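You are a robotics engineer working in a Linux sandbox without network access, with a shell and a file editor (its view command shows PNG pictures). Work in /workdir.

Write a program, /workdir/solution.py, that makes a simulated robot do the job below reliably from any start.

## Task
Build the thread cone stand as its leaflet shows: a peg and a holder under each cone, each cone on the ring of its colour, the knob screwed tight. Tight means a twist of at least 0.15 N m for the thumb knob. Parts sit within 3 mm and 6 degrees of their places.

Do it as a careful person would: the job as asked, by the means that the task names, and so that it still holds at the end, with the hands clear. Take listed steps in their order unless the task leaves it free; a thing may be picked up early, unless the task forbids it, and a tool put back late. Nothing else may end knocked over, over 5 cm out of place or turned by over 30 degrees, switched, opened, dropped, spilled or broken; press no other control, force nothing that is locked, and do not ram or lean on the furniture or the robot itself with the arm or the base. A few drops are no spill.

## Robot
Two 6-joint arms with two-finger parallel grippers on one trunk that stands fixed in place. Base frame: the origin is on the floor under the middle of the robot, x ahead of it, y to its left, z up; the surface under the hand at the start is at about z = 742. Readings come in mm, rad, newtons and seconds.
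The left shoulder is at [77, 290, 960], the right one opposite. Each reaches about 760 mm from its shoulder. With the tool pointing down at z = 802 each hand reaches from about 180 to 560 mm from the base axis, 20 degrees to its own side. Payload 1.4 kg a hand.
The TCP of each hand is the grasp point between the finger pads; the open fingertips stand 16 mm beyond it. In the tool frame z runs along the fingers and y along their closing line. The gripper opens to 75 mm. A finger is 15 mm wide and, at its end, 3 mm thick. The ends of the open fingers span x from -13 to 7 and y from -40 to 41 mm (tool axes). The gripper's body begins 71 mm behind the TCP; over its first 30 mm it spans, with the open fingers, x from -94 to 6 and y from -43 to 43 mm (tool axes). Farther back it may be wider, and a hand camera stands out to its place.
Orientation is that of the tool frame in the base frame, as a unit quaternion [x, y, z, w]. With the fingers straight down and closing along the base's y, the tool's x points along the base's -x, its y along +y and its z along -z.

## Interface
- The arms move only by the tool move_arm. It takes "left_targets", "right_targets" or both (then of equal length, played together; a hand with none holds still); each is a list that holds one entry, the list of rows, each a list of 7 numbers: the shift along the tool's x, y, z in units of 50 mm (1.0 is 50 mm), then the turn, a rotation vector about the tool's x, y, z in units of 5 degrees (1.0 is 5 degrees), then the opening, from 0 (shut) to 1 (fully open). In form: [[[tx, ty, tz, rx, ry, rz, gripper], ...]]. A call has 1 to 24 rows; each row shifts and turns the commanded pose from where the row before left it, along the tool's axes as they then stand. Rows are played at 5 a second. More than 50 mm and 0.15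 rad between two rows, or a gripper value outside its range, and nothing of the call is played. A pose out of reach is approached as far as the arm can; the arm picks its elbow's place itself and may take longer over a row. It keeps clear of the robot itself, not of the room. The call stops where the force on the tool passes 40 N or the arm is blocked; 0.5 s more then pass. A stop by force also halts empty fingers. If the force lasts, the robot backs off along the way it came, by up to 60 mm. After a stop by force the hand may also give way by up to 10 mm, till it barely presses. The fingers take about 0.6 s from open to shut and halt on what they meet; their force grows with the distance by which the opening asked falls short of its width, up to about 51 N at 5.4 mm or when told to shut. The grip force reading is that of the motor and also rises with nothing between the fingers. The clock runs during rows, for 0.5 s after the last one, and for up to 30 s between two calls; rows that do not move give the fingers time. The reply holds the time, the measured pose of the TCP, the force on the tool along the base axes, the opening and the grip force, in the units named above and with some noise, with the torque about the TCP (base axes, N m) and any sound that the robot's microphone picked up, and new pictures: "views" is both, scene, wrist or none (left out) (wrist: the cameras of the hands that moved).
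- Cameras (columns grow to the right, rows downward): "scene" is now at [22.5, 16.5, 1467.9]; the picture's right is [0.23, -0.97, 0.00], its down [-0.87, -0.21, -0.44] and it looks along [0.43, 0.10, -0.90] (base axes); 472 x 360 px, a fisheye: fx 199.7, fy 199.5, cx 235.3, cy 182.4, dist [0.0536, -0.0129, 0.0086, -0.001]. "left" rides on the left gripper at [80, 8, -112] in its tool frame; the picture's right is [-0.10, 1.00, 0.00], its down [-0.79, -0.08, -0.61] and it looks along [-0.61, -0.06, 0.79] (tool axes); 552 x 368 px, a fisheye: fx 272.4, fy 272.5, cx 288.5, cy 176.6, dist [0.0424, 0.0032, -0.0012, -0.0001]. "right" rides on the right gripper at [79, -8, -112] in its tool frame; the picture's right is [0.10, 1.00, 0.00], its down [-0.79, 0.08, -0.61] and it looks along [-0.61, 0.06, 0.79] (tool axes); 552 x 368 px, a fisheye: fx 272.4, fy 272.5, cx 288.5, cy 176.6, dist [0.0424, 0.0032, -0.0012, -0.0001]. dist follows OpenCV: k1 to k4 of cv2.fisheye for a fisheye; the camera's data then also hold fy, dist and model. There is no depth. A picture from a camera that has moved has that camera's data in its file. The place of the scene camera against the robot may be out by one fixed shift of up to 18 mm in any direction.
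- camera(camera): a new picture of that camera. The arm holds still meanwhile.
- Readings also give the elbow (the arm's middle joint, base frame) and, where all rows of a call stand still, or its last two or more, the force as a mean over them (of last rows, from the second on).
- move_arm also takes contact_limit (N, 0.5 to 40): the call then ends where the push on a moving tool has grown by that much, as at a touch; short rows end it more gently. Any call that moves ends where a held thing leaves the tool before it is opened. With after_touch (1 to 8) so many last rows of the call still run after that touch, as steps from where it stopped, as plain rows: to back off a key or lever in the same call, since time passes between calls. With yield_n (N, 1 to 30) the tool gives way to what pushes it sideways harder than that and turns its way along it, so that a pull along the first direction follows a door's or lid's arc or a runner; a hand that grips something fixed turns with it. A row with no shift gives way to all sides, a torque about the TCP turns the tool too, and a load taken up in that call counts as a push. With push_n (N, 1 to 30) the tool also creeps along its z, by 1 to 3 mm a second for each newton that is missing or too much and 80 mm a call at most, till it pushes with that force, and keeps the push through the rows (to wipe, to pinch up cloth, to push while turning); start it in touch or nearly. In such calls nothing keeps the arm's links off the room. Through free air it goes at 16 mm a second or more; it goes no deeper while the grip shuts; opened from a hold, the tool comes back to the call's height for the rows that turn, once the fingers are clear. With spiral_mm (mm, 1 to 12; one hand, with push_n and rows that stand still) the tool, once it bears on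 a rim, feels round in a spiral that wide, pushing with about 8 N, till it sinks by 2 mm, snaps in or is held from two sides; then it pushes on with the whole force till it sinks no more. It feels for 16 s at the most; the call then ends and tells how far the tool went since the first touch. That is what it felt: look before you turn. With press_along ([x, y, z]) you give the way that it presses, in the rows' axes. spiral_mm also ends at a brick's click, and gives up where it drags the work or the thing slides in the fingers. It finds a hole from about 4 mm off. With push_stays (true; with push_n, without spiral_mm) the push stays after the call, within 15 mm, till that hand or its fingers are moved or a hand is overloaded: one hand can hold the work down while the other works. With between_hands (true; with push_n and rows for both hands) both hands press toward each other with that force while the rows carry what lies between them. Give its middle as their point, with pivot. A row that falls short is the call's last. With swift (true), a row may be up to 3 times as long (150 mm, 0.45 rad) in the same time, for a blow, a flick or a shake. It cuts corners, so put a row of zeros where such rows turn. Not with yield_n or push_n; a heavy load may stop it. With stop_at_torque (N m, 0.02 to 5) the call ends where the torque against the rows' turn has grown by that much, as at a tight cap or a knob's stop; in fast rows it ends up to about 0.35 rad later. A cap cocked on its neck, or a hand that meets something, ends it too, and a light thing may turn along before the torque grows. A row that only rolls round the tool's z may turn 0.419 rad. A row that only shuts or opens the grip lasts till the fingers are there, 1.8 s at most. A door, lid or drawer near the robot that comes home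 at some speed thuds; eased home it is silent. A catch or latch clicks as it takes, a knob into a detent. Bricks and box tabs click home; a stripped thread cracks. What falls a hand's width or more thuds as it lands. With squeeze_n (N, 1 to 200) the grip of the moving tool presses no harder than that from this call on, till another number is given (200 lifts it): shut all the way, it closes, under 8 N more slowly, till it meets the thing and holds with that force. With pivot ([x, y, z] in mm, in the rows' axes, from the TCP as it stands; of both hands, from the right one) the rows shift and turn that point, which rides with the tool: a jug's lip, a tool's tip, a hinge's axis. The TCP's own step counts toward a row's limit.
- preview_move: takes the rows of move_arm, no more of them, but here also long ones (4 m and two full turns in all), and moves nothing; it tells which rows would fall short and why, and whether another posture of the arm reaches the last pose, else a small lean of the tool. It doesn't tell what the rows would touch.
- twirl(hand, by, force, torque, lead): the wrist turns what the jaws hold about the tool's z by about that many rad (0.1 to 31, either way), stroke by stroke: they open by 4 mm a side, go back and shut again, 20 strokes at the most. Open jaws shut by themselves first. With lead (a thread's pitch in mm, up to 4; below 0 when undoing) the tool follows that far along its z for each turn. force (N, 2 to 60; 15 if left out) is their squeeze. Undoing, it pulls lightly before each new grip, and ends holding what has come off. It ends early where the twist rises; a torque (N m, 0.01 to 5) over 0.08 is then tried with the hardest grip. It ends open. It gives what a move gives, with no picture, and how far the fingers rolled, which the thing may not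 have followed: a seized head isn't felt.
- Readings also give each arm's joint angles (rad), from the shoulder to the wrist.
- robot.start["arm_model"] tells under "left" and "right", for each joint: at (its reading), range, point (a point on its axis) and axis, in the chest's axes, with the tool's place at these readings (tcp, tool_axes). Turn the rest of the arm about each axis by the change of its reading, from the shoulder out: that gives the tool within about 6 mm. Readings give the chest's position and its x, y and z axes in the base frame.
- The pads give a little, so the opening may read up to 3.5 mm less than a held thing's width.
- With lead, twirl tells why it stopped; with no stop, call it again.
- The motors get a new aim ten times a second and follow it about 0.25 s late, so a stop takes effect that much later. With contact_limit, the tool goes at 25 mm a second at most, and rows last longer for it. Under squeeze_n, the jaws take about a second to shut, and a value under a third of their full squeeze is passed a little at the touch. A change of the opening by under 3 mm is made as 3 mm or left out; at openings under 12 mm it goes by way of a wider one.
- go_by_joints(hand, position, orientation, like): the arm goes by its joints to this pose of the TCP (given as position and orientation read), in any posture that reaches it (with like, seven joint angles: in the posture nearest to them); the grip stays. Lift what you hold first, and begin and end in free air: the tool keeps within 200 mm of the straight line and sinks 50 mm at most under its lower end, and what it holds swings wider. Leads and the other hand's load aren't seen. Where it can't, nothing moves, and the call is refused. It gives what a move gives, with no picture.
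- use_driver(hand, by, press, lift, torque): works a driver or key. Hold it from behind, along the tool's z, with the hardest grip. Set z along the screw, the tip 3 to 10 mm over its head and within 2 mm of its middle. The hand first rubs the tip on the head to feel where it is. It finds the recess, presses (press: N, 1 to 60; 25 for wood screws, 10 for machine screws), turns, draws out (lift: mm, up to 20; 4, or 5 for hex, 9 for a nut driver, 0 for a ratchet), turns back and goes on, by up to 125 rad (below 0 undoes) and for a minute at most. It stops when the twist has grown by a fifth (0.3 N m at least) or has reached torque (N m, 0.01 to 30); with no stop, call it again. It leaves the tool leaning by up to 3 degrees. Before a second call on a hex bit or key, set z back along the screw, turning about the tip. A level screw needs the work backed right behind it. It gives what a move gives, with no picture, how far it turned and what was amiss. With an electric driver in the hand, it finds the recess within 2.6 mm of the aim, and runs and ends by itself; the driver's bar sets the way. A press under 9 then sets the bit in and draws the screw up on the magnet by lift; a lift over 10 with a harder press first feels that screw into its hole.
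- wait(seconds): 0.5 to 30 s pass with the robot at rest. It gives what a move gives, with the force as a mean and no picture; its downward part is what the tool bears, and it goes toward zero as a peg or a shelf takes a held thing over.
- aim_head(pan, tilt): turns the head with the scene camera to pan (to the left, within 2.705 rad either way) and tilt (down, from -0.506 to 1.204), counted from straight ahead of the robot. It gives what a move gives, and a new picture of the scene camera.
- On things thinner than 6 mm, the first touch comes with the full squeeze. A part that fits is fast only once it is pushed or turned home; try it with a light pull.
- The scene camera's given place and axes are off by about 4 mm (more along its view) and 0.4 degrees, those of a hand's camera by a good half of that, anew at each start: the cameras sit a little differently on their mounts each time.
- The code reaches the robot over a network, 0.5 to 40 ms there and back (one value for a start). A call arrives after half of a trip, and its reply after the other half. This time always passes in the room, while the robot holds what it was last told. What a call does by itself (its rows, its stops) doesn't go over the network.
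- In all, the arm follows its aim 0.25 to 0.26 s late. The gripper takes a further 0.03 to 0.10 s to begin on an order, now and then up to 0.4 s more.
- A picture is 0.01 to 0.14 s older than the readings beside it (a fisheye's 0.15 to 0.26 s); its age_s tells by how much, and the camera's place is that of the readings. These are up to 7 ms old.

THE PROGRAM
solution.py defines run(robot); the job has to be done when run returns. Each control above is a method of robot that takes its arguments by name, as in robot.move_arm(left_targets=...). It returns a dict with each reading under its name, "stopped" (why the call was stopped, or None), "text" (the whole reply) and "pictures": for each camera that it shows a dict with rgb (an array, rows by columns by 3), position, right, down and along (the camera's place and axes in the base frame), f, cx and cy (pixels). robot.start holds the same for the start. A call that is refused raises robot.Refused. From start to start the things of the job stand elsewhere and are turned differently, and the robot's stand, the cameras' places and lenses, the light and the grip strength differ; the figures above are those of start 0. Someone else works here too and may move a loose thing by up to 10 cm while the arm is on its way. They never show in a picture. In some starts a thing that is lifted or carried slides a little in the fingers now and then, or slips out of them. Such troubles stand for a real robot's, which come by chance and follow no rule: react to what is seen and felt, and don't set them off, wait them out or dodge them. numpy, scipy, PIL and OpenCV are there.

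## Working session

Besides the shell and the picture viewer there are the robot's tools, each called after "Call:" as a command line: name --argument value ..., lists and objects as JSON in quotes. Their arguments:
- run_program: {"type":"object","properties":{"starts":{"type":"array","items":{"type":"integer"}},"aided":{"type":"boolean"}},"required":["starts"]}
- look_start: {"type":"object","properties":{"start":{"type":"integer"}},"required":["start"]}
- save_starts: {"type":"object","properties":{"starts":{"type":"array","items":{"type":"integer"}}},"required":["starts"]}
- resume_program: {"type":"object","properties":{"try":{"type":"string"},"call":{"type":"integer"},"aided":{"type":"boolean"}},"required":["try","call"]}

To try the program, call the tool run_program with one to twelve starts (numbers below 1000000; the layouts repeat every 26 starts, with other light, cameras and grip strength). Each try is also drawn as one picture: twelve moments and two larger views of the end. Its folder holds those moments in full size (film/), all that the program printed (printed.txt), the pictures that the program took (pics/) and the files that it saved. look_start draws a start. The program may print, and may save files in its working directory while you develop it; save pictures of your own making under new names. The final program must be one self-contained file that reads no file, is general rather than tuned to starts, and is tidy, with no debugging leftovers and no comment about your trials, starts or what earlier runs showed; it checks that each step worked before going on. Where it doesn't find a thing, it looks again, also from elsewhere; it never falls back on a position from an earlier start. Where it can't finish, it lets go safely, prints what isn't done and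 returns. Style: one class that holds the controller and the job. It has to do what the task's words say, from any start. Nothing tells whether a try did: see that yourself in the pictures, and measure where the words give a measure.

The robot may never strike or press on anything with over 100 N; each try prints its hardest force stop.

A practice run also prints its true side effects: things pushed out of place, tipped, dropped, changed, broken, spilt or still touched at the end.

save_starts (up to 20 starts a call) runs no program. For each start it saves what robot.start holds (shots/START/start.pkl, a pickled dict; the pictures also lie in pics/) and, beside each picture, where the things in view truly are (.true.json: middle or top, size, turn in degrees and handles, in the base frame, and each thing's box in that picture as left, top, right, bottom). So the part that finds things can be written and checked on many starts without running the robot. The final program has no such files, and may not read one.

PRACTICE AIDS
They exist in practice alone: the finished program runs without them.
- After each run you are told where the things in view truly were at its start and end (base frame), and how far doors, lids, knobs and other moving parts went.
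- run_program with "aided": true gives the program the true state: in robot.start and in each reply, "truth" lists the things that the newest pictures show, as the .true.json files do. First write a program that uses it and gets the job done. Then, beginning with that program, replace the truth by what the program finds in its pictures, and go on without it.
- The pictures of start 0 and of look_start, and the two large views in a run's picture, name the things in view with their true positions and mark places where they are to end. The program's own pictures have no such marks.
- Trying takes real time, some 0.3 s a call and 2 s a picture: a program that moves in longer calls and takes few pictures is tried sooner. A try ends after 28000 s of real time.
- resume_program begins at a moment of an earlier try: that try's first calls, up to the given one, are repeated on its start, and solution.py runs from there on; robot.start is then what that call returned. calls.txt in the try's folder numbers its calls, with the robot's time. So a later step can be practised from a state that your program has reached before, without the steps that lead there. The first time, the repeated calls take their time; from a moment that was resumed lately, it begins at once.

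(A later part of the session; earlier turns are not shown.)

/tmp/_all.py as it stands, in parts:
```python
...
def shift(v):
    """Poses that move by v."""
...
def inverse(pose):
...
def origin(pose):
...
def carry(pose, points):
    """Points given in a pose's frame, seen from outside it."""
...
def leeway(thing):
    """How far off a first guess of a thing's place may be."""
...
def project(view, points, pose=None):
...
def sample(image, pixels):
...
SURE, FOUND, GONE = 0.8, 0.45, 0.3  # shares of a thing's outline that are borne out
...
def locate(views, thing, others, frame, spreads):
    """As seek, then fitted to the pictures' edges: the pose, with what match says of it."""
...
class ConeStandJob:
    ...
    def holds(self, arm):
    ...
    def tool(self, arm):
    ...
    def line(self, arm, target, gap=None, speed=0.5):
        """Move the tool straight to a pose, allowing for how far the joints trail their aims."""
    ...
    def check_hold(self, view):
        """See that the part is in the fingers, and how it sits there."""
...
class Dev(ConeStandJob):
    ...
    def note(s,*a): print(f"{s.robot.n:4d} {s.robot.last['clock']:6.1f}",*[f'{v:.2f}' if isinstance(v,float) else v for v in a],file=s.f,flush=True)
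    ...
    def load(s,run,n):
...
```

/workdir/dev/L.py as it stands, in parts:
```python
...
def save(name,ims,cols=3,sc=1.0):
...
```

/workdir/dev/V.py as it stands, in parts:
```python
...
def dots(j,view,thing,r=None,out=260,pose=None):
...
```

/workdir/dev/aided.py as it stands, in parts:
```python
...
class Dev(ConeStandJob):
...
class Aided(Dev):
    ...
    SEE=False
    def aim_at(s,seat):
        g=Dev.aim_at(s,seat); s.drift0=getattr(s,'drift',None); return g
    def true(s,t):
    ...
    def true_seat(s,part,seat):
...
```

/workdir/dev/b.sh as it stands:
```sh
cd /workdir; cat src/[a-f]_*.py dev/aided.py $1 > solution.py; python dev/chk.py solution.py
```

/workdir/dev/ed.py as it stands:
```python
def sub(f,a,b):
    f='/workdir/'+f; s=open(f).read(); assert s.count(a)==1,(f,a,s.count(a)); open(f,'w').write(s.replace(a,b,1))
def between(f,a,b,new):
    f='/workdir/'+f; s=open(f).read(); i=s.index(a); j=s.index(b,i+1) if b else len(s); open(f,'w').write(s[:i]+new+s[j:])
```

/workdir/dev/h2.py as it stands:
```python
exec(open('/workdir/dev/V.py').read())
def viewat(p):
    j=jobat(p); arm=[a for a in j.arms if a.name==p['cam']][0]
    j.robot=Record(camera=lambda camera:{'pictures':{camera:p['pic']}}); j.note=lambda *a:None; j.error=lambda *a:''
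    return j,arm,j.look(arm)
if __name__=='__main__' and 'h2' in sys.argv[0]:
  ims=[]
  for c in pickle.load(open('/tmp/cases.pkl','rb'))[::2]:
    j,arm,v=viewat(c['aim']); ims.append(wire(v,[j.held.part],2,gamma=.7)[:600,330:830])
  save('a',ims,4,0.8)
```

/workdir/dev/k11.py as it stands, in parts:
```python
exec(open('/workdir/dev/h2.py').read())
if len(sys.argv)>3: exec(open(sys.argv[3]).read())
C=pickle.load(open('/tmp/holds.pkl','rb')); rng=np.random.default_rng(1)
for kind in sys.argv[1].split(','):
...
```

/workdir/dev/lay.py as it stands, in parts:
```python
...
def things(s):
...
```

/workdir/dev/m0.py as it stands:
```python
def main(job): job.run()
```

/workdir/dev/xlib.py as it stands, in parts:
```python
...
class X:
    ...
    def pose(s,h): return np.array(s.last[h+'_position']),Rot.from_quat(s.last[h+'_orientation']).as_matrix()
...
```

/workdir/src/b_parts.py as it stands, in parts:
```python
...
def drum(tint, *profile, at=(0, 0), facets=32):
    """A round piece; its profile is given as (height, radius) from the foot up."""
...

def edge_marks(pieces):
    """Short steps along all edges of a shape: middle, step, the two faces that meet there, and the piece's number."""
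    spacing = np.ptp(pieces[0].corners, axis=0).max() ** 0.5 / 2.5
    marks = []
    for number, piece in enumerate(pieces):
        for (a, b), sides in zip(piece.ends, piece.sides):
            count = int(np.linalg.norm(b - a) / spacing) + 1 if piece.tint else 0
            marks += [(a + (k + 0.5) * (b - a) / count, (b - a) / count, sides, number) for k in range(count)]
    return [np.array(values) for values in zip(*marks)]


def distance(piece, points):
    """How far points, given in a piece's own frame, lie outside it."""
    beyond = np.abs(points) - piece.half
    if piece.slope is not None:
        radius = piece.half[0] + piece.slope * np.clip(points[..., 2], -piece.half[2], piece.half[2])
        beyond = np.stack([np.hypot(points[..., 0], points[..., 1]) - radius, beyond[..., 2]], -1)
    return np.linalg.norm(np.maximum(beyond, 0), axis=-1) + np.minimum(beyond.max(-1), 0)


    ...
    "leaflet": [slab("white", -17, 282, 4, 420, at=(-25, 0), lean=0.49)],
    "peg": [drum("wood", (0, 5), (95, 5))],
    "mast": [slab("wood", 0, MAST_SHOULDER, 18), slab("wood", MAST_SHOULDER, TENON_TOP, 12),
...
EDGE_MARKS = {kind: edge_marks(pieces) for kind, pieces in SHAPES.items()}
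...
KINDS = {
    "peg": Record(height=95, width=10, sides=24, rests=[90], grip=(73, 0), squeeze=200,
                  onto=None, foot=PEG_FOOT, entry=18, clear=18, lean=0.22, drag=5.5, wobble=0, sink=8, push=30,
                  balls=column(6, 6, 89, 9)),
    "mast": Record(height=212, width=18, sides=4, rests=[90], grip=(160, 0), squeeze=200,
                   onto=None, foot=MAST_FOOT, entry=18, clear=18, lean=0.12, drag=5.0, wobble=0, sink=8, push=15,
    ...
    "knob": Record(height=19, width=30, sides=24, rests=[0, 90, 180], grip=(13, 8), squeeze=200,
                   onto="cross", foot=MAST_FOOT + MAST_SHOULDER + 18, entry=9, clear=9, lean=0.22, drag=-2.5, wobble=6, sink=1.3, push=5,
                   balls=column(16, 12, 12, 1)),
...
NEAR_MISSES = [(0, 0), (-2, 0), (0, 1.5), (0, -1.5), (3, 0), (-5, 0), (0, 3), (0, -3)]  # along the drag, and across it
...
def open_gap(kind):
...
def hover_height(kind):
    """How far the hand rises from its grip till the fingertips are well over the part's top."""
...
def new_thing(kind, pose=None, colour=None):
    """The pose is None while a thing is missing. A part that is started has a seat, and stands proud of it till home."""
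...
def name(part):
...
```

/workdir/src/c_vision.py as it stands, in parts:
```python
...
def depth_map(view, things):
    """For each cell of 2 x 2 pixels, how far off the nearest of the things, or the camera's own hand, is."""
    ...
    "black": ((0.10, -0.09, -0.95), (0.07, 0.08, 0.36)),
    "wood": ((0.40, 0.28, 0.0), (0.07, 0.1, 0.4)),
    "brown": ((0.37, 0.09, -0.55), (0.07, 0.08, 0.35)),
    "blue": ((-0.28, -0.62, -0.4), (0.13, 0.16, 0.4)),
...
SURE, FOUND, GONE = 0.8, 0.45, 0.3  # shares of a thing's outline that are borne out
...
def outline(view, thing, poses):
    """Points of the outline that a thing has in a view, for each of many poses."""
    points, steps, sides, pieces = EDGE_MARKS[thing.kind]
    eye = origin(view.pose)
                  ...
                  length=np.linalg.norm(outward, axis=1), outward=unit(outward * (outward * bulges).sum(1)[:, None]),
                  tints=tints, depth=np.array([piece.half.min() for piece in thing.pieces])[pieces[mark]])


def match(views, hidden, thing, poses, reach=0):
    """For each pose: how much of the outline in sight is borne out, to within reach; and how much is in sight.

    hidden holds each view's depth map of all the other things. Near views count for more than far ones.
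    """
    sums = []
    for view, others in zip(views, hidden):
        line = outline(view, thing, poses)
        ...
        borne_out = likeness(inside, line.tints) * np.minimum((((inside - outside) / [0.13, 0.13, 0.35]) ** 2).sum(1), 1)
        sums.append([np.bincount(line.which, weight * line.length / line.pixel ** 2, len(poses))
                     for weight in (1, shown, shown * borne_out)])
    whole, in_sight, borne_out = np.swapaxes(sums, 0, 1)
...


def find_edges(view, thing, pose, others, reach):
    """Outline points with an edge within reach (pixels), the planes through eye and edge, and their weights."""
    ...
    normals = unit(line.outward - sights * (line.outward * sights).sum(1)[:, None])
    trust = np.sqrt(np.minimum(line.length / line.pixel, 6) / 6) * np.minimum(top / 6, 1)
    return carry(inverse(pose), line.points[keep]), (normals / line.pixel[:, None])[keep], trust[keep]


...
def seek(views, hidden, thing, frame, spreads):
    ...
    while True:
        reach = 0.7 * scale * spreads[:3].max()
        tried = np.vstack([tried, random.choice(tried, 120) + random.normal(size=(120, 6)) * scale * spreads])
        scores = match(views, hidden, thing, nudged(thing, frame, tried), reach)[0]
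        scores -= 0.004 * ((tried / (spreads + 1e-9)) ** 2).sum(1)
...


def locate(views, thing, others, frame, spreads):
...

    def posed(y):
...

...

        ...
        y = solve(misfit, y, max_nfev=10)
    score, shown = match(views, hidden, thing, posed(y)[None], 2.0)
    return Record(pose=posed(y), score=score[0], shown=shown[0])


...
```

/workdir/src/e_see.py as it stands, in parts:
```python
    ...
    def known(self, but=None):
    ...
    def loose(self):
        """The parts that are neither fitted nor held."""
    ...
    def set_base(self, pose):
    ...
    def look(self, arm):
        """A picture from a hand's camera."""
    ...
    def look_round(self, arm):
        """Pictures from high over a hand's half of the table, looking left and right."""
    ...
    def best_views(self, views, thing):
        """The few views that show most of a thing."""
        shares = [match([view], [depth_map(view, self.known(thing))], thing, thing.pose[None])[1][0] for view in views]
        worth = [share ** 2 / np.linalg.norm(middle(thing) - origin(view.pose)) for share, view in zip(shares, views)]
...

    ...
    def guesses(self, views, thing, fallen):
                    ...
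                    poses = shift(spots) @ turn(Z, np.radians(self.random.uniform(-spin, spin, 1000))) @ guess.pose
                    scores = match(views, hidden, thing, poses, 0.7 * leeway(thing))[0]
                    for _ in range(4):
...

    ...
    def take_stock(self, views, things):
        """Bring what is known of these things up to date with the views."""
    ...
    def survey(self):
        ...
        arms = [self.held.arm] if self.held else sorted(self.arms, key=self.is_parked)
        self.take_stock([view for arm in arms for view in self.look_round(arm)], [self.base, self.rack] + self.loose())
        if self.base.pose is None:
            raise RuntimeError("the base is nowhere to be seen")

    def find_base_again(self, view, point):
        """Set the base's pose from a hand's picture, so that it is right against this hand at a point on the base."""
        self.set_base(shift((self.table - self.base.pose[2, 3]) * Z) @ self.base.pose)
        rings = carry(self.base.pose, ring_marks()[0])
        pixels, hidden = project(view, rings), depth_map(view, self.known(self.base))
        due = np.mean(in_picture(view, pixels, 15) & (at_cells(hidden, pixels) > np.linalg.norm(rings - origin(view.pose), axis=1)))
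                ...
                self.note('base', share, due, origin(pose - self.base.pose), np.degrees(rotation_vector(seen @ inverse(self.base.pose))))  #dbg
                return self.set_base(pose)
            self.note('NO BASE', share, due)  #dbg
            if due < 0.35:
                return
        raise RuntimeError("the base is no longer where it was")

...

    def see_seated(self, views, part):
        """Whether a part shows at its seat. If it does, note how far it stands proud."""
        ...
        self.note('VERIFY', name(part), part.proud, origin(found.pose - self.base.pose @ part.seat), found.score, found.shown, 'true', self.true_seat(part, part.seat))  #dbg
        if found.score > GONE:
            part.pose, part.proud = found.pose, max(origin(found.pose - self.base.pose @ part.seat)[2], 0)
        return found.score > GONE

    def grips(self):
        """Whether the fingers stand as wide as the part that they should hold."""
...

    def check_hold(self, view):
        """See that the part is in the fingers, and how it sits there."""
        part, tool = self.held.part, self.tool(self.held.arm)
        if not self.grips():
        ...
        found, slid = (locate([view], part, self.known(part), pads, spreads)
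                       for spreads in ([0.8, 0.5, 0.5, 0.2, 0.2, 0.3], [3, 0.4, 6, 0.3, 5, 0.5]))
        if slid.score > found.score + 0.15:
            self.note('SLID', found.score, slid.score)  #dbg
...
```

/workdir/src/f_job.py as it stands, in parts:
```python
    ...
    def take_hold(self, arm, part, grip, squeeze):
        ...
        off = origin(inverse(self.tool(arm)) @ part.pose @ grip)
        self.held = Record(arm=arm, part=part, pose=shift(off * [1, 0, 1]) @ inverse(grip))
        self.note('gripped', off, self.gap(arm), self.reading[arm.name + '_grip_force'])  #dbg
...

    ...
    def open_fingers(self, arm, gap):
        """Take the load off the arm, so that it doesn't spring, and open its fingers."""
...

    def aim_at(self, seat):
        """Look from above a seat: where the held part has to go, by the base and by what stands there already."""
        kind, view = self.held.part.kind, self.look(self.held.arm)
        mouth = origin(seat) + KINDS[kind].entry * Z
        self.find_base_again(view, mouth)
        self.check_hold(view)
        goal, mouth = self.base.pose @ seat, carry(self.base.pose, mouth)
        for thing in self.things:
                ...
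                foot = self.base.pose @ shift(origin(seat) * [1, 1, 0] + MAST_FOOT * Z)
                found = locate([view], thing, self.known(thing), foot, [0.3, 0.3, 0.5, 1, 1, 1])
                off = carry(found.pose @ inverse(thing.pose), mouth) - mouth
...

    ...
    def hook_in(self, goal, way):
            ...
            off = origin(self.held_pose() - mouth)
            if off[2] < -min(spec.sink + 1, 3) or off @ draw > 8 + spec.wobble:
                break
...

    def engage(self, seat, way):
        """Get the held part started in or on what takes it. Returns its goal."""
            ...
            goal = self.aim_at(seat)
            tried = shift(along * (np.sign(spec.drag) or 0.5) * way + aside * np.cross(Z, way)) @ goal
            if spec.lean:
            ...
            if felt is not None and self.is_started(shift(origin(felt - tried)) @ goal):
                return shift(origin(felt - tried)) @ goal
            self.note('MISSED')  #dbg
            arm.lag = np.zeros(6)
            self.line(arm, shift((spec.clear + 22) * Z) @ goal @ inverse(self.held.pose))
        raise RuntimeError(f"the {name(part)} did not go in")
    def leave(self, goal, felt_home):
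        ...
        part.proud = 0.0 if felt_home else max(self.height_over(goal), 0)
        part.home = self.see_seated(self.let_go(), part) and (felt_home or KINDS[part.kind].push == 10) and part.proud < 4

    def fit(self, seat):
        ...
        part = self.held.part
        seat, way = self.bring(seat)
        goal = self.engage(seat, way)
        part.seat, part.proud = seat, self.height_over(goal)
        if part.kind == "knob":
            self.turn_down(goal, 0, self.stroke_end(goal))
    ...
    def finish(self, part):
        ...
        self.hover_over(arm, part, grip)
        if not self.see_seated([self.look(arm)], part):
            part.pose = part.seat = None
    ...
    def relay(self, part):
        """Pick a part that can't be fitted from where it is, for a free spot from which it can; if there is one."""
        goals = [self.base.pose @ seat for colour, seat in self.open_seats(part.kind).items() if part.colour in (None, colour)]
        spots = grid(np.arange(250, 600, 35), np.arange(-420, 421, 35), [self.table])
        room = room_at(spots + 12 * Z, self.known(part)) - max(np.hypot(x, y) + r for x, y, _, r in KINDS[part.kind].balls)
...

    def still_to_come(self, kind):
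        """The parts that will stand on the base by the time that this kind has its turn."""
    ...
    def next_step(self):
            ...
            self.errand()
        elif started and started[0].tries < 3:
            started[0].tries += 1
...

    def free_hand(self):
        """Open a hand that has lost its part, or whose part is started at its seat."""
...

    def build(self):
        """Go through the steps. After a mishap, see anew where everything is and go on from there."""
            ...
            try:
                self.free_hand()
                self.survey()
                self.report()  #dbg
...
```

View /workdir/v/a.png

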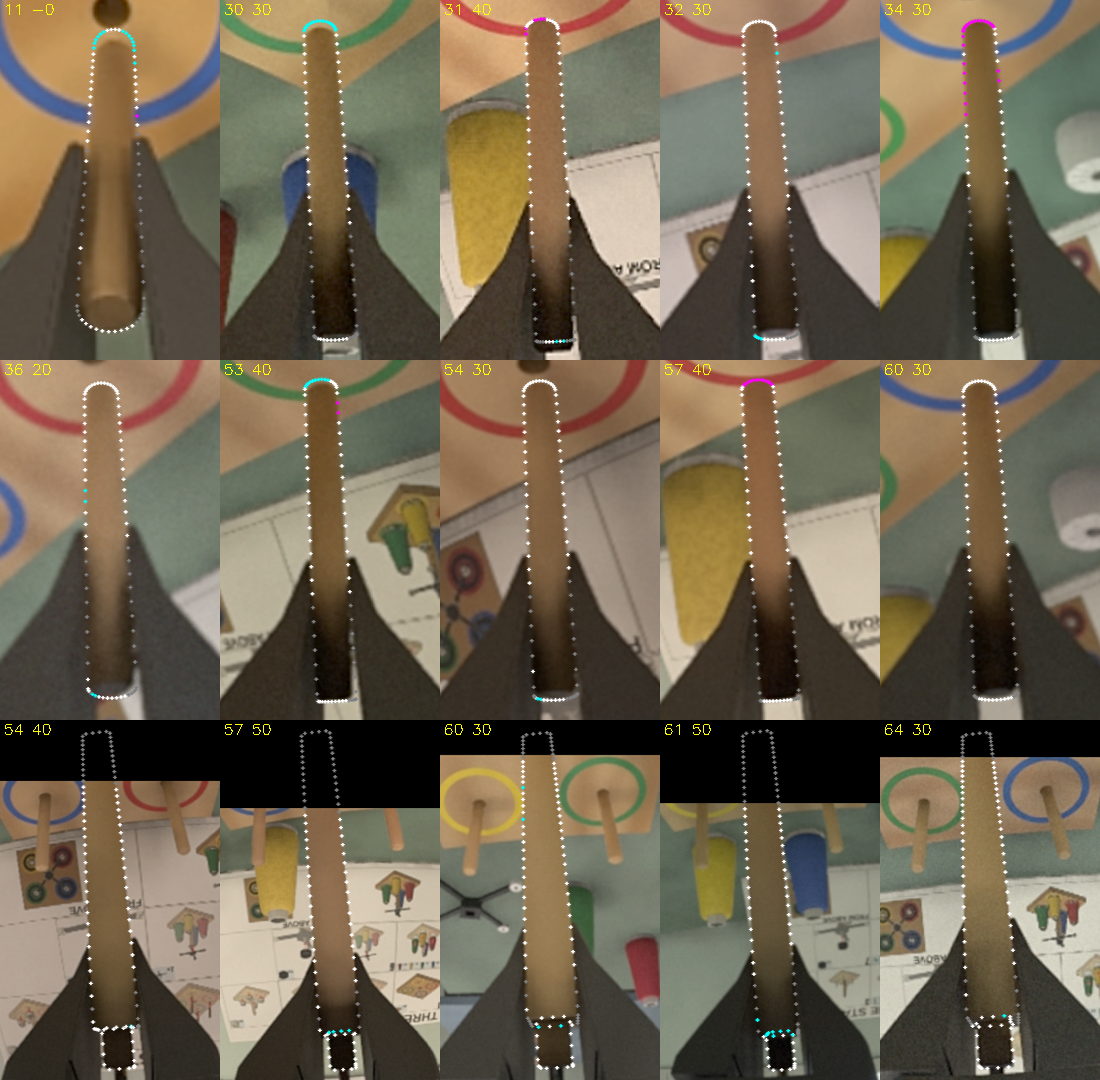

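```bash
cd /workdir; cp -r src dev/src_030; python - <<'EOF'
import sys; sys.path.insert(0,'dev')
from ed import *
between('src/b_parts.py','def edge_marks','def distance','''def edge_marks(pieces):
    """Short steps along all edges of a shape: middle, step, the two faces that meet there, weight, piece's number.

    The ends of a slender piece weigh more, since they alone tell how it lies lengthwise.
    """
    spacing = np.ptp(pieces[0].corners, axis=0).max() ** 0.5 / 2.5
    slender = max(pieces[0].half[2] / pieces[0].half[:2].max() / 2.5, 1)
    marks = []
    for number, piece in enumerate(pieces):
        for (a, b), sides in zip(piece.ends, piece.sides):
            count = int(np.linalg.norm(b - a) / spacing) + 1 if piece.tint else 0
            weight = slender if np.isclose(a[2], b[2]) else 1
            marks += [(a + (k + 0.5) * (b - a) / count, (b - a) / count, sides, weight, number) for k in range(count)]
    return [np.array(values) for values in zip(*marks)]


''')
sub('src/c_vision.py','points, steps, sides, pieces = EDGE_MARKS','points, steps, sides, weights, pieces = EDGE_MARKS')
sub('src/c_vision.py','tints=tints, depth=','tints=tints, weight=weights[mark], depth=')
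sub('src/c_vision.py','''weight * line.length / line.pixel ** 2, len(poses))
                     for weight in''','''share * line.weight * line.length / line.pixel ** 2, len(poses))
                     for share in''')
sub('src/c_vision.py','np.sqrt(np.minimum(line.length / line.pixel, 6) / 6)','np.sqrt(line.weight * np.minimum(line.length / line.pixel, 6) / 6)')
sub('src/c_vision.py','"wood": ((0.40, 0.28, 0.0), (0.07, 0.1, 0.4))','"wood": ((0.42, 0.33, 0.0), (0.09, 0.15, 0.4))')
sub('src/e_see.py','[3, 0.4, 6, 0.3, 5, 0.5]','[2, 0.4, 6, 0.3, 10, 0.5]')
sub('src/e_see.py','found.score + 0.15:','found.score + 0.05:')
EOF
python dev/k11.py peg,mast,cross 3 > /tmp/o1 2>&1 & python dev/k11.py holder,cone,knob 3 > /tmp/o2 2>&1; wait; cat /tmp/o1 /tmp/o2
```

```text
peg 15 0.09s 
 med [1.1 1.8 3.3 0.4 1.5 0.9 0.9 0.4 0.9 0.3] 
 p85 [ 2.6  2.9  4.3  1.   4.4  2.9 12.1  3.3 19.   1. ] 
 max [ 4.3  4.2 20.8  2.8 18.6  3.8 25.8 12.  26.   6.5]
mast 2 0.11s 
 med [ 0.2  0.9  3.4  2.8 10.6 10.5 13.6  2.   1.8  2.9] 
 p85 [ 0.2  1.4  5.7  2.8 10.6 10.5 22.6  2.9  2.7  3.7] 
 max [ 0.2  1.6  6.7  2.8 10.7 10.6 26.5  3.3  3.1  4. ]
cross 2 0.31s 
 med [0.1 0.2 0.  0.1 0.6 0.  0.  0.  0.  0. ] 
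 p85 [0.1 0.2 0.  0.2 1.  0.  0.  0.  0.  0. ] 
 max [0.1 0.2 0.  0.2 1.2 0.  0.  0.  0.  0. ]
holder 9 0.09s 
 med [0.2 1.5 0.4 1.5 1.2 1.4 0.4 0.5 0.7 0.6] 
 p85 [0.4 1.6 3.2 1.8 1.4 1.5 2.6 2.5 5.2 6.9] 
 max [ 0.4  1.8  3.9  1.8  1.6  1.7  2.7  3.2  5.8 11.3]
cone 3 0.13s 
 med [1.  1.2 0.7 0.7 0.7 0.8 0.7 0.7 1.  0.7] 
 p85 [2.3 1.4 0.9 0.8 4.7 2.1 0.8 0.9 1.  0.8] 
 max [2.9 1.4 1.  0.8 6.4 2.7 0.9 0.9 1.1 0.9]
knob 1 0.09s 
 med [1.3 2.4 1.3 1.4 0.7 1.1 0.3 0.7 3.4 1.6] 
 p85 [1.3 2.4 1.3 1.4 0.7 1.1 0.3 0.7 3.4 1.6] 
 max [1.3 2.4 1.3 1.4 0.7 1.1 0.3 0.7 3.4 1.6]
```

```bash
cd /workdir; python - <<'EOF'
import sys; sys.path.insert(0,'dev')
from ed import *
sub('src/c_vision.py','''        reach = 0.7 * scale * spreads[:3].max()
        tried = np.vstack([tried, random.choice(tried, 120) + random.normal(size=(120, 6)) * scale * spreads])
''','''        reach, count = 0.7 * scale * spreads[:3].max(), 120 if scale < 1 else 400
        tried = np.vstack([tried, random.choice(tried, count) + random.normal(size=(count, 6)) * scale * spreads])
''')
sub('src/e_see.py','[2, 0.4, 6, 0.3, 10, 0.5]','[2, 0.4, 6, 0.3, 12, 0.5]')
EOF
python dev/k11.py peg 2 > /tmp/o1 2>&1 & python dev/k11.py mast 1 > /tmp/o2 2>&1; wait; cat /tmp/o1 /tmp/o2
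```

```text
peg 23 0.13s 
 med [1.  1.9 1.9 0.7 1.5 1.2 2.2 1.  1.5 0.4] 
 p85 [1.7 2.4 4.3 1.8 4.8 4.  9.1 4.6 5.2 3.9] 
 max [37.7  5.5  7.9  2.9  9.4  6.5 38.2 15.8 53.7 21.8]
mast 6 0.15s 
 med [ 0.2  1.5  2.9  2.6 10.6 10.6  2.4  3.6  3.3  5.5] 
 p85 [ 0.2  2.3  6.4  2.8 10.7 10.6 11.  11.4  4.5 57. ] 
 max [ 0.2  3.2  6.9  2.9 10.8 10.7 26.5 26.   5.7 57.6]
```

```bash
cd /workdir; rm -f v/a.png; cat > dev/k12.py <<'EOF'
exec(open('/workdir/dev/h2.py').read())
C=pickle.load(open('/tmp/holds.pkl','rb')); ims=[]
for c in [c for c in C if c['kind']=='peg']:
    j,arm,v=viewat(c['p']); P0=j.held.part.pose.copy(); o=[]; j.note=lambda *a:o.append(a); im0=dots(j,v,j.held.part,out=360)[:,110:250].copy(); j.check_hold(v)
    d=np.linalg.norm(origin(j.held.part.pose-P0)[:2])
    if d>3.5:
        print(c['run'],c['p']['n'],c['k'],round(c['tilt']),round(d),o[-1][1],o[-1][2],np.round(o[0][1:3],2).tolist() if len(o)>1 else '',c['err'],c['t0'],c['t1'])
        im=dots(j,v,j.held.part,out=360)[:,110:250].copy(); cv2.putText(im,f"{c['run'][-2:]} {c['p']['n']}",(3,14),0,.5,(255,255,0)); ims+=[im0,im]
save('a',ims[:24],8)
EOF
python dev/k12.py
```

```text
026_start11 60 0 0 4 [-1.7 -0.  -5.1] [-0.  -4.8 -0. ] [0.76, 0.92] [ 0.5 -1.   0.4] 1.0 1.0
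026_start11 123 0 50 35 [  0.8   0.2 -13.5] [ -0.2 -27.8  -0.1] [0.74, 0.88] [0.3 4.2 0.7] 0.6 0.0
026_start11 240 1 10 4 [ 0.3 -0.3  1. ] [-0.1 -2.8 -0. ] [0.64, 0.82] [-2.2  2.8  0.6] 0.5 1.0
026_start31 301 5 50 5 [-3.   0.2  4.9] [0.2 1.4 0. ] [0.85, 0.91] [ 6.  -5.8 -3.4] 2.8 2.0
026_start31 389 1 -10 16 [2.1 0.3 3.1] [ -0.3 -11.3  -0.1] [0.77, 0.85] [-0.4  0.8 -3.6] 1.8 2.0
026_start34 106 1 30 38 [ -0.5   0.  -17.5] [ -0.5 -32.4  -0.5] [0.74, 0.86] [0.6 0.9 2.2] 0.2 2.0
027_start53 79 2 40 24 [  0.9  -0.4 -11.7] [ -0.9 -18.6  -0.4] [0.66, 0.74] [-2.   0.7 -0.9] 0.9 6.0
027_start53 94 3 40 24 [-0.2 -0.3 -3.1] [ -0.4 -19.7  -0.2] [0.65, 0.86] [-4.5  2.4 -2. ] 0.6 18.0
027_start53 106 4 40 35 [-0.2 -0.4 -3.4] [ -0.5 -28.9  -0.3] [0.62, 0.82] [-6.8  3.7 -3.3] 0.6 26.0
027_start53 117 5 40 39 [ 0.  -0.4 -2.8] [ -0.6 -32.2  -0.5] [0.65, 0.87] [-7.6  4.4 -4.7] 0.5 29.0
027_start53 128 6 40 43 [-0.2 -0.5 -2.9] [ -0.6 -35.4  -0.5] [0.64, 0.91] [-7.8  4.3 -6.7] 0.6 32.0
027_start61 66 1 40 4 [ 3.2 -0.3 -0.3] [-0.  -0.3  0. ]  [-0.8  1.9 -0.3] 0.7 1.0
027_start61 112 0 50 4 [ 3.3 -0.2 -0.4] [ 0.  -0.2  0. ]  [-4.3  2.  -0.6] 1.0 1.0
027_start61 161 1 60 6 [ 0.7 -0.1 -0.3] [-0.4 -4.3 -0. ] [0.82, 0.91] [-1.3  1.9 -1.1] 0.1 1.0
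```

View /workdir/v/a.png

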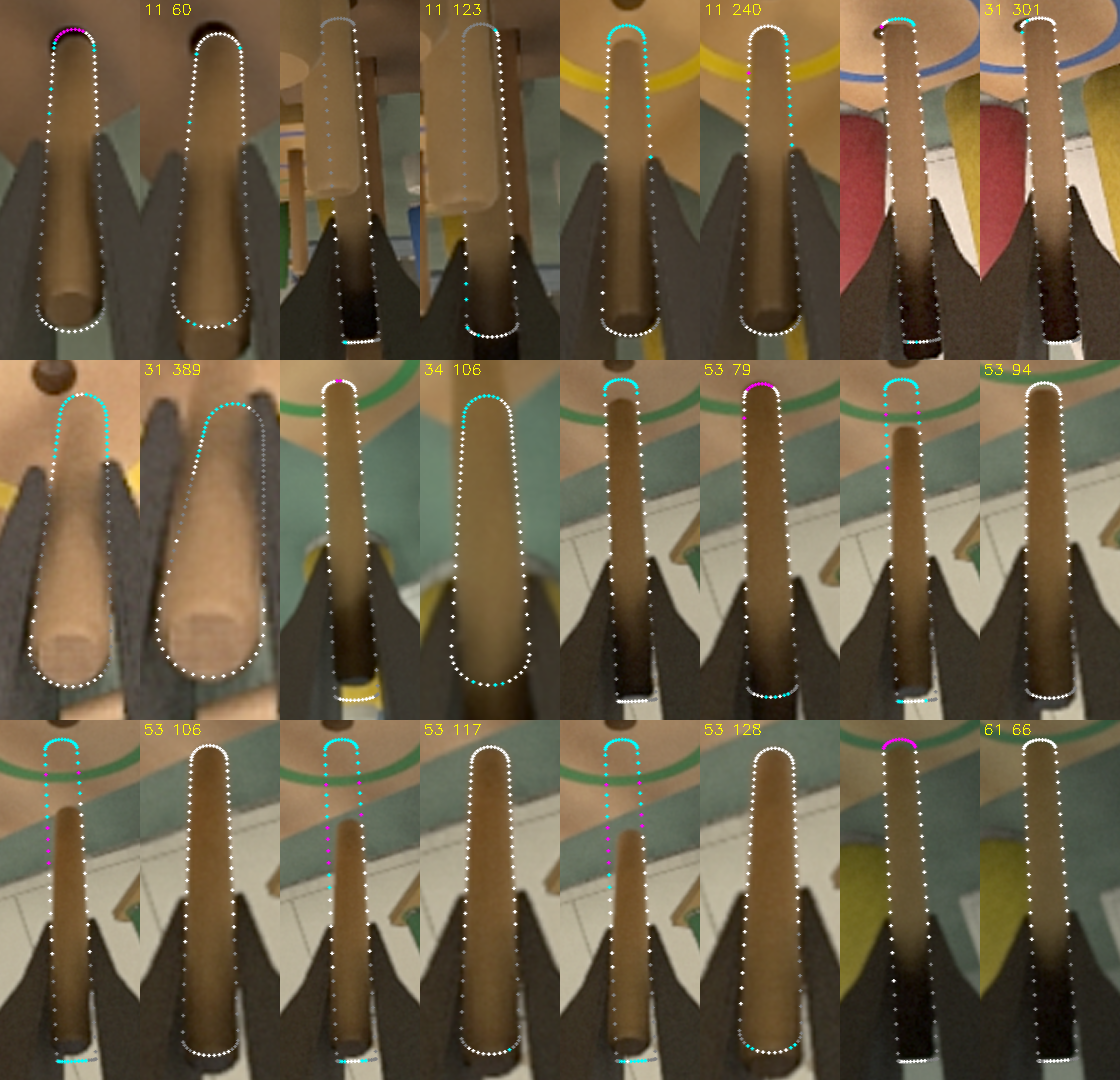

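```bash
cd /workdir; python - <<'EOF'
import sys; sys.path.insert(0,'dev')
from ed import *
between('src/c_vision.py','def match(','    sums = []','''def match(views, hidden, thing, poses, reach=0):
    """For each pose: the share of the outline that is shown, the share of that which is borne out to within reach
    (score), and the evidence that all of it gives for this pose against the others.

    hidden holds each view's depth map of all the other things. Near views count for more than far ones.
    """
''')
between('src/c_vision.py','        sums.append(','def find_edges','''        weight = line.weight * line.length / line.pixel / line.pixel.mean()
        sums.append([np.bincount(line.which, share * weight, len(poses)) for share in (1, shown, shown * borne_out)])
    whole, in_sight, borne_out = np.swapaxes(sums, 0, 1)
    return Record(score=borne_out.sum(0) / (0.9 * in_sight.sum(0) + 0.1 * whole.max(0)), shown=(in_sight / whole).max(0),
                  evidence=(borne_out - GONE * in_sight).sum(0) / (in_sight.sum(0) + 0.1 * whole.max(0)).mean())


''')
sub('src/c_vision.py','tried), reach)[0]','tried), reach).evidence')
sub('src/c_vision.py','''    score, shown = match(views, hidden, thing, posed(y)[None], 2.0)
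    return Record(pose=posed(y), score=score[0], shown=shown[0])''','''    found = match(views, hidden, thing, posed(y)[None], 2.0)
    return Record(pose=posed(y), score=found.score[0], shown=found.shown[0])''')
sub('src/e_see.py','thing.pose[None])[1][0]','thing.pose[None]).shown[0]')
sub('src/e_see.py','0.7 * leeway(thing))[0]','0.7 * leeway(thing)).score')
sub('src/e_see.py','''        if slid.score > found.score + 0.05:
            self.note('SLID', found.score, slid.score)  #dbg
''','''        both = match([view], [depth_map(view, self.known(part))], part, np.array([found.pose, slid.pose]), 1.5)
        if np.diff(both.evidence) > doubt:
            self.note('SLID', found.score, slid.score, np.diff(both.evidence)[0])  #dbg
''')
sub('src/e_see.py','def check_hold(self, view):','def check_hold(self, view, doubt=0.04):')
EOF
sed -i 's/o\[0\]\[1:3\]/o[0][1:4]/' dev/k12.py
python dev/k11.py peg 2 > /tmp/o1 2>&1 & (python dev/k11.py mast 1;python dev/k12.py) > /tmp/o2 2>&1; wait; cat /tmp/o1 /tmp/o2
```

```text
peg 23 0.13s 
 med [1.  1.8 2.  1.  2.7 1.8 1.5 1.7 1.3 1.7] 
 p85 [ 1.7  2.5  5.1  2.5  4.3  3.5  9.1  3.3  5.1 10. ] 
 max [ 2.6  5.5 12.6 15.6  5.5  5.5 11.9 16.7 23.  28.8]
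mast 6 0.15s 
 med [ 0.2  2.1  2.6  2.6 10.7 10.6  4.2  3.2 53.5  3.3] 
 p85 [ 0.2  3.8  6.5  3.6 10.7 10.6 11.3  9.4 76.6 19.9] 
 max [  0.3   6.2   6.9   6.2  10.8  10.7  26.4  26.6 144.3  57.6]
026_start11 123 0 50 41 [  0.8   0.1 -12.8] [ -0.2 -33.6  -0.1] [0.73, 0.89, 0.18] [0.3 4.2 0.7] 0.6 0.0
026_start11 238 0 10 6 [-0.4  0.  -3.8] [-0.1 -4.8 -0. ] [0.65, 0.86, 0.18] [-2.1  1.8 -0.2] 0.9 1.0
026_start11 240 1 10 4 [ 0.3 -0.3  0.9] [-0.1 -2.8 -0. ] [0.61, 0.83, 0.18] [-2.2  2.8  0.6] 0.5 1.0
026_start31 61 0 40 4 [-3.4  0.   3. ] [ 1.   0.5 -0. ] [0.9, 0.91, 0.06] [ 1.8 -5.9  0.7] 1.0 0.0
026_start31 63 1 40 4 [-3.7 -0.2  3.1] [ 0.7 -0.2  0. ] [0.91, 0.92, 0.05] [ 4.5 -3.  -2.8] 0.4 1.0
026_start31 120 3 40 4 [-1.7  0.2  3.1] [-0.1  1.5  0. ] [0.89, 0.91, 0.05] [ 3.8 -3.3 -3.4] 0.6 0.0
026_start31 177 0 50 4 [-1.9 -0.2  2.7] [-0.   1.7 -0. ] [0.9, 0.91, 0.06] [-1.7 -5.8  0.4] 0.9 1.0
026_start31 269 4 50 5 [-2.9  0.2  4.5] [0.1 1.4 0. ] [0.87, 0.89, 0.05] [ 5.3 -4.1 -3.6] 2.7 1.0
026_start31 301 5 50 4 [-3.   0.3  4.8] [0.1 1.3 0. ] [0.85, 0.91, 0.06] [ 6.  -5.8 -3.4] 2.8 2.0
026_start31 332 6 50 6 [-1.   0.2  5.5] [-0.1  4.5  0.1] [0.87, 0.89, 0.04] [ 6.7 -7.1 -4.1] 3.1 4.0
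026_start32 112 0 50 4 [ 1.   0.6 -0.5] [-0.2 -2.7 -0. ] [0.87, 0.91, 0.05] [-1.3  1.2  0.4] 0.3 1.0
026_start34 62 1 30 11 [-0.2  0.1 -0.3] [ 0.2  8.8 -0. ] [0.72, 0.75, 0.07] [ 0.9 -1.8 -1.1] 0.2 0.0
027_start53 79 2 40 9 [-0.2  0.   0.1] [ 0.1  7.3 -0. ] [0.64, 0.74, 0.1] [-2.   0.7 -0.9] 0.9 6.0
027_start53 94 3 40 24 [-0.3 -0.3 -3. ] [ -0.4 -19.8  -0.2] [0.63, 0.85, 0.2] [-4.5  2.4 -2. ] 0.6 18.0
027_start53 106 4 40 35 [-0.2 -0.4 -3.4] [ -0.5 -28.9  -0.3] [0.6, 0.8, 0.2] [-6.8  3.7 -3.3] 0.6 26.0
027_start53 117 5 40 39 [ 0.  -0.4 -2.8] [ -0.7 -32.2  -0.5] [0.63, 0.87, 0.16] [-7.6  4.4 -4.7] 0.5 29.0
027_start53 128 6 40 43 [-0.3 -0.5 -2.9] [ -0.6 -35.4  -0.5] [0.62, 0.91, 0.22] [-7.8  4.3 -6.7] 0.6 32.0
027_start53 172 0 50 7 [  0.5   0.2 -20.8] [-0.  -5.5 -0. ] [0.63, 0.67, 0.07] [ 0.8 -2.7  1.9] 0.9 1.0
027_start54 172 0 10 5 [-0.2  0.4 -3.7] [ 0.  -4.5  0. ] [0.85, 0.91, 0.07] [-1.6  0.   0.5] 1.2 1.0
027_start61 66 1 40 4 [-0.5 -0.1 -0.4] [-0.1 -3.9 -0. ] [0.73, 0.93, 0.16] [-0.8  1.9 -0.3] 0.7 1.0
027_start61 112 0 50 4 [ 3.3 -0.2 -0.4] [-0.  -0.2  0. ]  [-4.3  2.  -0.6] 1.0 1.0
027_start61 161 1 60 6 [ 0.9 -0.1 -0.2] [-0.4 -4.2 -0. ] [0.82, 0.92, 0.15] [-1.3  1.9 -1.1] 0.1 1.0
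027_start64 61 0 20 7 [-0.3 -0.   0.9] [-0.2 -6.1 -0. ] [0.84, 0.86, 0.05] [-1.3  1.4  0.3] 0.4 1.0
```

```bash
cd /workdir; cat > dev/k13.py <<'EOF'
exec(open('/workdir/dev/h2.py').read())
np.set_printoptions(precision=2)
C=pickle.load(open('/tmp/holds.pkl','rb'))
for c in [c for c in C if c['kind']=='peg' and c['k']==1][::2]:
    j,arm,v=viewat(c['p']); P=j.held.part.pose
    u=project(v,carry(P,[[0,0,z] for z in (3,20,45)])); t=sample(v.tone,u); side=sample(v.tone,u[:1]+[[14,0]])
    print(c['run'][-2:],round(c['tilt']),t[0],t[2],'bg',side[0])
EOF
python dev/k13.py
```

```text
11 0 [ 0.47  0.39 -0.05] [0.43 0.39 0.04] bg [0.41 0.4  0.34]
11 0 [ 0.43  0.39 -0.07] [ 0.41  0.36 -0.01] bg [0.42 0.42 0.25]
30 30 [ 0.5  0.5 -0.4] [ 0.43  0.39 -0.28] bg [-0.16  0.3  -0.12]
30 20 [ 0.46  0.56 -0.53] [ 0.41  0.36 -0.41] bg [0.32 0.2  0.3 ]
31 40 [ 0.53  0.35 -0.45] [ 0.46  0.29 -0.24] bg [0.47 0.21 0.14]
31 -10 [ 0.44  0.27 -0.05] [ 0.41  0.23 -0.27] bg [0.41 0.23 0.27]
32 30 [ 0.5   0.34 -0.32] [ 0.45  0.3  -0.19] bg [ 1.22 -0.17 -0.54]
32 10 [ 0.51  0.33 -0.12] [0.49 0.31 0.04] bg [0.44 0.21 0.16]
34 30 [ 0.63  0.57 -0.42] [ 0.54  0.44 -0.22] bg [0.45 0.06 0.37]
34 60 [ 0.51  0.46 -0.37] [ 0.45  0.32 -0.27] bg [0.54 0.28 0.2 ]
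36 20 [ 0.46  0.32 -0.3 ] [ 0.43  0.26 -0.06] bg [0.38 0.16 0.12]
36 20 [ 0.5   0.37 -0.38] [ 0.43  0.28 -0.12] bg [0.38 0.15 0.11]
53 40 [ 0.54  0.56 -0.64] [ 0.48  0.43 -0.4 ] bg [ 0.04  0.3  -0.25]
53 40 [ 0.48  0.45 -0.37] [ 0.43  0.36 -0.21] bg [0.42 0.22 0.08]
54 30 [ 0.48  0.33 -0.45] [ 0.42  0.27 -0.26] bg [ 0.4   0.2  -0.28]
54 30 [ 0.48  0.41 -0.66] [ 0.45  0.33 -0.54] bg [-0.35  0.32 -0.52]
57 40 [ 0.57  0.33 -0.36] [ 0.51  0.25 -0.13] bg [0.36 0.18 0.22]
57 -10 [0.47 0.22 0.18] [ 0.43  0.22 -0.02] bg [0.38 0.16 0.37]
60 30 [ 0.51  0.5  -0.51] [ 0.41  0.4  -0.32] bg [-0.06 -0.58 -0.24]
60 60 [ 0.44  0.37 -0.28] [ 0.35  0.31 -0.16] bg [ 0.42  0.35 -0.13]
61 40 [ 0.44  0.5  -0.47] [ 0.37  0.37 -0.25] bg [ 0.34  0.27 -0.04]
61 60 [ 0.37  0.4  -0.11] [0.32 0.31 0.07] bg [0.3  0.2  0.49]
64 20 [ 0.43  0.37 -0.33] [ 0.37  0.31 -0.02] bg [0.35 0.18 0.09]
64 10 [ 0.42  0.37 -0.31] [ 0.39  0.38 -0.15] bg [0.36 0.18 0.2 ]
67 30 [ 0.54  0.46 -0.46] [ 0.48  0.41 -0.31] bg [-0.18 -0.68 -0.43]
67 10 [ 0.51  0.44 -0.37] [ 0.47  0.4  -0.22] bg [0.36 0.23 0.11]
```

```bash
cd /workdir; python - <<'EOF'
import sys; sys.path.insert(0,'dev')
from ed import *
sub('src/c_vision.py','"wood": ((0.42, 0.33, 0.0), (0.09, 0.15, 0.4)),','"wood": ((0.40, 0.28, 0.0), (0.07, 0.1, 0.4)),\n    "dowel": ((0.46, 0.37, -0.2), (0.1, 0.15, 0.4)),')
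sub('src/b_parts.py','"peg": [drum("wood"','"peg": [drum("dowel"')
sub('src/e_see.py','[2, 0.4, 6, 0.3, 12, 0.5]','[2, 0.4, 5, 0.3, 10, 0.5]')
EOF
python dev/k11.py peg 2 > /tmp/o1 2>&1 & (python dev/k12.py | grep -v start31) > /tmp/o2 2>&1; wait; cat /tmp/o1 /tmp/o2
```

```text
peg 23 0.12s 
 med [0.9 1.9 1.1 0.7 2.3 2.6 1.9 2.3 1.  2.9] 
 p85 [ 1.7  2.9  4.2  2.5  4.2  3.6  6.7  5.1  4.2 17.2] 
 max [ 5.7  5.5  8.3  5.5  6.  19.2 11.7 19.2 21.1 29.1]
026_start11 240 1 10 4 [ 0.3 -0.3  0.9] [-0.1 -2.7 -0. ] [0.61, 0.82, 0.18] [-2.2  2.8  0.6] 0.5 1.0
026_start11 267 2 10 5 [-0.3 -0.1 -3.8] [-0.2 -4.4 -0. ] [0.74, 0.8, 0.06] [-1.   1.8  0.3] 0.5 0.0
026_start30 115 1 -20 6 [-0.9  0.5  4.1] [ 0.7  3.7 -0.1] [0.9, 0.87, 0.09] [ 0.7 -1.7 -0.8] 0.3 1.0
026_start32 112 0 50 4 [ 1.1  0.6 -0.5] [-0.2 -2.7 -0. ] [0.87, 0.92, 0.07] [-1.3  1.2  0.4] 0.3 1.0
027_start53 79 2 40 10 [-0.1 -0.3 -0.1] [-0.4 -8.1 -0.1] [0.7, 0.84, 0.11] [-2.   0.7 -0.9] 0.9 6.0
027_start53 94 3 40 13 [-0.6  0.1 -3.8] [ 0.2  9.8 -0.1] [0.65, 0.75, 0.08] [-4.5  2.4 -2. ] 0.6 18.0
027_start53 106 4 40 35 [-0.1 -0.4 -3.4] [ -0.5 -28.8  -0.3] [0.6, 0.91, 0.27] [-6.8  3.7 -3.3] 0.6 26.0
027_start53 128 6 40 14 [-1.6  0.1 -1.3] [ 0.5  9.9 -0.1] [0.61, 0.66, 0.06] [-7.8  4.3 -6.7] 0.6 32.0
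027_start53 271 0 20 4 [ 0.   0.1 -1.7] [-0.1 -3.4 -0. ] [0.92, 0.93, 0.06] [ 1.  -0.6 -0.9] 0.7 1.0
027_start60 120 0 60 5 [ 0.3  0.1 -0.6] [ 0.1 -3.9  0. ] [0.9, 0.92, 0.05] [ 2.2 -1.1  0.2] 1.3 1.0
027_start61 66 1 40 4 [-0.5 -0.2 -0.4] [-0.1 -3.9 -0. ] [0.73, 0.93, 0.17] [-0.8  1.9 -0.3] 0.7 1.0
027_start61 112 0 50 4 [ 3.3 -0.2 -0.4] [ 0.  -0.2  0. ]  [-4.3  2.  -0.6] 1.0 1.0
027_start61 161 1 60 6 [ 1.  -0.1 -0.2] [-0.4 -4.1 -0. ] [0.79, 0.91, 0.15] [-1.3  1.9 -1.1] 0.1 1.0
027_start64 61 0 20 7 [-0.2 -0.   0.9] [-0.2 -6.1 -0. ] [0.84, 0.85, 0.05] [-1.3  1.4  0.3] 0.4 1.0
027_start67 159 0 10 4 [-0.8  0.  -3.4] [ 0.1 -3.9  0. ] [0.88, 0.91, 0.04] [-3.   1.1 -1.2] 0.9 1.0
```

```bash
cd /workdir; python - <<'EOF'
import sys; sys.path.insert(0,'dev')
from ed import *
E='src/e_see.py'; F='src/f_job.py'
sub('src/b_parts.py','lean=0.22, drag=-2.5, wobble=6, sink=1.3','lean=0.22, drag=-1.5, wobble=6, sink=1.3')
sub(F,'off @ draw > 8 + spec.wobble','off @ draw > 8 + 1.6 * spec.wobble')
sub(E,'''so that it is right against this hand at a point on the base."""''','''so that it is right against this hand at a point on the base.

        Returns how far off it may still be: more where too little of its rings is in sight.
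        """''')
sub(E,'                return self.set_base(pose)\n','                self.set_base(pose)\n                return 0.5\n')
sub(E,'''            if due < 0.35:
                return
''','''            if due < 0.35:
                return 2.5
''')
between(E,'    def see_seated','    def grips','''    def see_seated(self, views, part, seat, spread, least=GONE):
        """Whether a part shows at a seat, home or as proud as it was felt to be. If it does, note how it stands."""
        home, best = self.base.pose @ seat, Record(score=least, pose=None)
        for height in {0, 8 * round(part.proud / 8)}:
            guess = new_thing(part.kind, home @ shift(height * Z), part.colour)
            found = locate(views, guess, self.known(part), guess.pose, [spread, spread, 4, 1.5, 1.5, 2])
            self.note('VERIFY', name(part), part.proud, origin(found.pose - home), found.score, found.shown, 'true', self.true_seat(guess, seat))  #dbg
            if found.score > best.score and origin(found.pose - home)[2] > -6:
                best = found
        if best.pose is not None:
            part.pose, part.seat, part.proud = best.pose, seat, max(origin(best.pose - home)[2], 0)
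        return best.pose is not None

    def check_seat(self, views, part):
        return self.see_seated(views, part, part.seat, self.find_base_again(views[-1], origin(part.seat)))

''')
sub(E,'''        if self.base.pose is None:
            raise RuntimeError("the base is nowhere to be seen")
''','''        if self.base.pose is None:
            raise RuntimeError("the base is nowhere to be seen")
        for part in self.loose():
            for seat in self.seats_for(part):
                if part.pose is None and part.tries:
                    self.see_seated(views, part, seat, 2.5, FOUND)
''')
sub(E,'''        self.take_stock([view for arm in arms for view in self.look_round(arm)], [self.base, self.rack] + self.loose())
''','''        views = [view for arm in arms for view in self.look_round(arm)]
        self.take_stock(views, [self.base, self.rack] + self.loose())
''')
between(E,'    def check_hold','        part, tool =','''    def check_hold(self, view, suspect=False):
        """See that the part is in the fingers, and how it sits there. Returns whether it has slid a good way.

        Where that is suspected, less evidence of it will do.
        """
''')
sub(E,'[2, 0.4, 5, 0.3, 10, 0.5]','[2, 0.4, 5, 0.3, 16 if suspect else 8, 0.5]')
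sub(E,'> doubt:','> (0.05 if suspect else 0.13):')
sub(E,'''        if found.score > GONE:
            part.pose, self.held.pose = found.pose, inverse(tool) @ found.pose
''','''        before = part.pose
        if found.score > GONE and found.shown > 0.4:
            part.pose, self.held.pose = found.pose, inverse(tool) @ found.pose
        return np.linalg.norm(origin(part.pose - before)) > 7 or np.linalg.norm((part.pose - before)[:3, 2]) > 0.1
''')
sub(F,'self.held = Record(arm=arm, part=part, pose=shift(off * [1, 0, 1]) @ inverse(grip))','self.held = Record(arm=arm, part=part, source=part.pose, pose=shift(off * [1, 0, 1]) @ inverse(grip))')
sub(F,'''    def aim_at(self, seat):
        """Look from above a seat: where the held part has to go, by the base and by what stands there already."""
        kind, view = self.held.part.kind, self.look(self.held.arm)
        mouth = origin(seat) + KINDS[kind].entry * Z
        self.find_base_again(view, mouth)
        self.check_hold(view)
''','''    def aim_at(self, seat, view):
        """From a view above a seat: where the held part has to go, by the base and by what stands there already."""
        kind = self.held.part.kind
        mouth = origin(seat) + KINDS[kind].entry * Z
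        spread = self.find_base_again(view, mouth)
''')
sub(F,'foot, [0.3, 0.3, 0.5, 1, 1, 1])','foot, [0.6 * spread, 0.6 * spread, spread, 1, 1, 1])')
between(F,'    def engage','            tried = shift(along','''    def engage(self, seat):
        """Get the held part started in or on what takes it at its seat. Returns its goal."""
        arm, part = self.held.arm, self.held.part
        spec, misses, slid = KINDS[part.kind], 0, True
        for attempt in range(len(NEAR_MISSES)):
            if slid:
                seat, way = self.bring(seat)
            view = self.look(arm)
            slid = self.check_hold(view, suspect=attempt > 0)
            if slid:
                misses = 0
                continue
            goal, (along, aside) = self.aim_at(seat, view), NEAR_MISSES[misses]
''')
sub(F,'''                return shift(origin(felt - tried)) @ goal
            self.note('MISSED')  #dbg
            arm.lag = np.zeros(6)
''','''                part.seat, part.proud = seat, self.height_over(felt)
                return shift(origin(felt - tried)) @ goal
            self.note('MISSED')  #dbg
            arm.lag, misses = np.zeros(6), misses + 1
''')
sub(F,'''        seat, way = self.bring(seat)
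        goal = self.engage(seat, way)
        part.seat, part.proud = seat, self.height_over(goal)
''','''        part.tries = 1
        goal = self.engage(seat)
''')
sub(F,'self.see_seated(self.let_go(), part)','self.check_seat(self.let_go(), part)')
sub(F,'self.see_seated([self.look(arm)], part)','self.check_seat([self.look(arm)], part)')
sub(F,'''        goals = [self.base.pose @ seat for colour, seat in self.open_seats(part.kind).items() if part.colour in (None, colour)]
''','''        goals = [self.base.pose @ seat for seat in self.seats_for(part)]
''')
sub(F,'''    def still_to_come''','''    def seats_for(self, part):
        return [seat for colour, seat in self.open_seats(part.kind).items() if part.colour in (None, colour)]

    def still_to_come''')
sub(F,'started[0].tries < 3','started[0].tries < 4')
between(F,'    def free_hand','    def build','''    def free_hand(self, keep=()):
        """Let go of a part that is lost or started at its seat; put any other back, unless it is of a kind to keep."""
        if self.held and not self.grips():
            arm, part = self.held.arm, self.held.part
            part.pose = part.seat = self.held = None
            self.open_fingers(arm, open_gap(part.kind))
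            self.line(arm, shift(hover_height(part.kind) * Z) @ self.tool(arm))
        elif self.held and self.held.part.seat is not None:
            self.let_go()
        elif self.held and self.held.part.kind not in keep:
            self.set_down(self.held.source)

''')
sub(F,'''                self.free_hand()
''','''                self.free_hand(keep=("peg", "mast"))
''')
sub('dev/aided.py','''    def aim_at(s,seat):
        g=Dev.aim_at(s,seat)''','''    def aim_at(s,seat,view):
        g=Dev.aim_at(s,seat,view)''')
EOF
cat > /tmp/t.py <<'EOF'
exec(open('/workdir/dev/h2.py').read())
np.set_printoptions(precision=2)
C=pickle.load(open('/tmp/holds.pkl','rb')); R={}
for c in C[::2]:
    j,arm,v=viewat(c['p']); o=[]; j.note=lambda *a:o.append(a); r=j.check_hold(v); R.setdefault(c['kind'],[]).append((o[-1][3],o[-1][4],r,len(o)>1))
for k,r in R.items(): r=np.array(r,float); print(k,len(r),np.percentile(r[:,0],[0,10,50]),np.percentile(r[:,1],[0,10,50]),r[:,2:].sum(0))
EOF
python /tmp/t.py; sh dev/b.sh dev/m0.py
```

```text
peg 59 [0.63 0.77 0.9 ] [0.17 0.5  0.69] [0. 6.]
mast 6 [0.78 0.81 0.87] [0.58 0.63 0.72] [0. 0.]
holder 38 [0.64 0.67 0.92] [0.83 0.89 0.93] [0. 0.]
cone 27 [0.7  0.81 0.89] [0.82 0.84 0.97] [0. 0.]
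cross 7 [0.78 0.78 0.84] [0.68 0.68 0.93] [0. 0.]
knob 3 [0.87 0.88 0.9 ] [0.67 0.69 0.76] [0. 0.]
unused edge_marks
unused time
```

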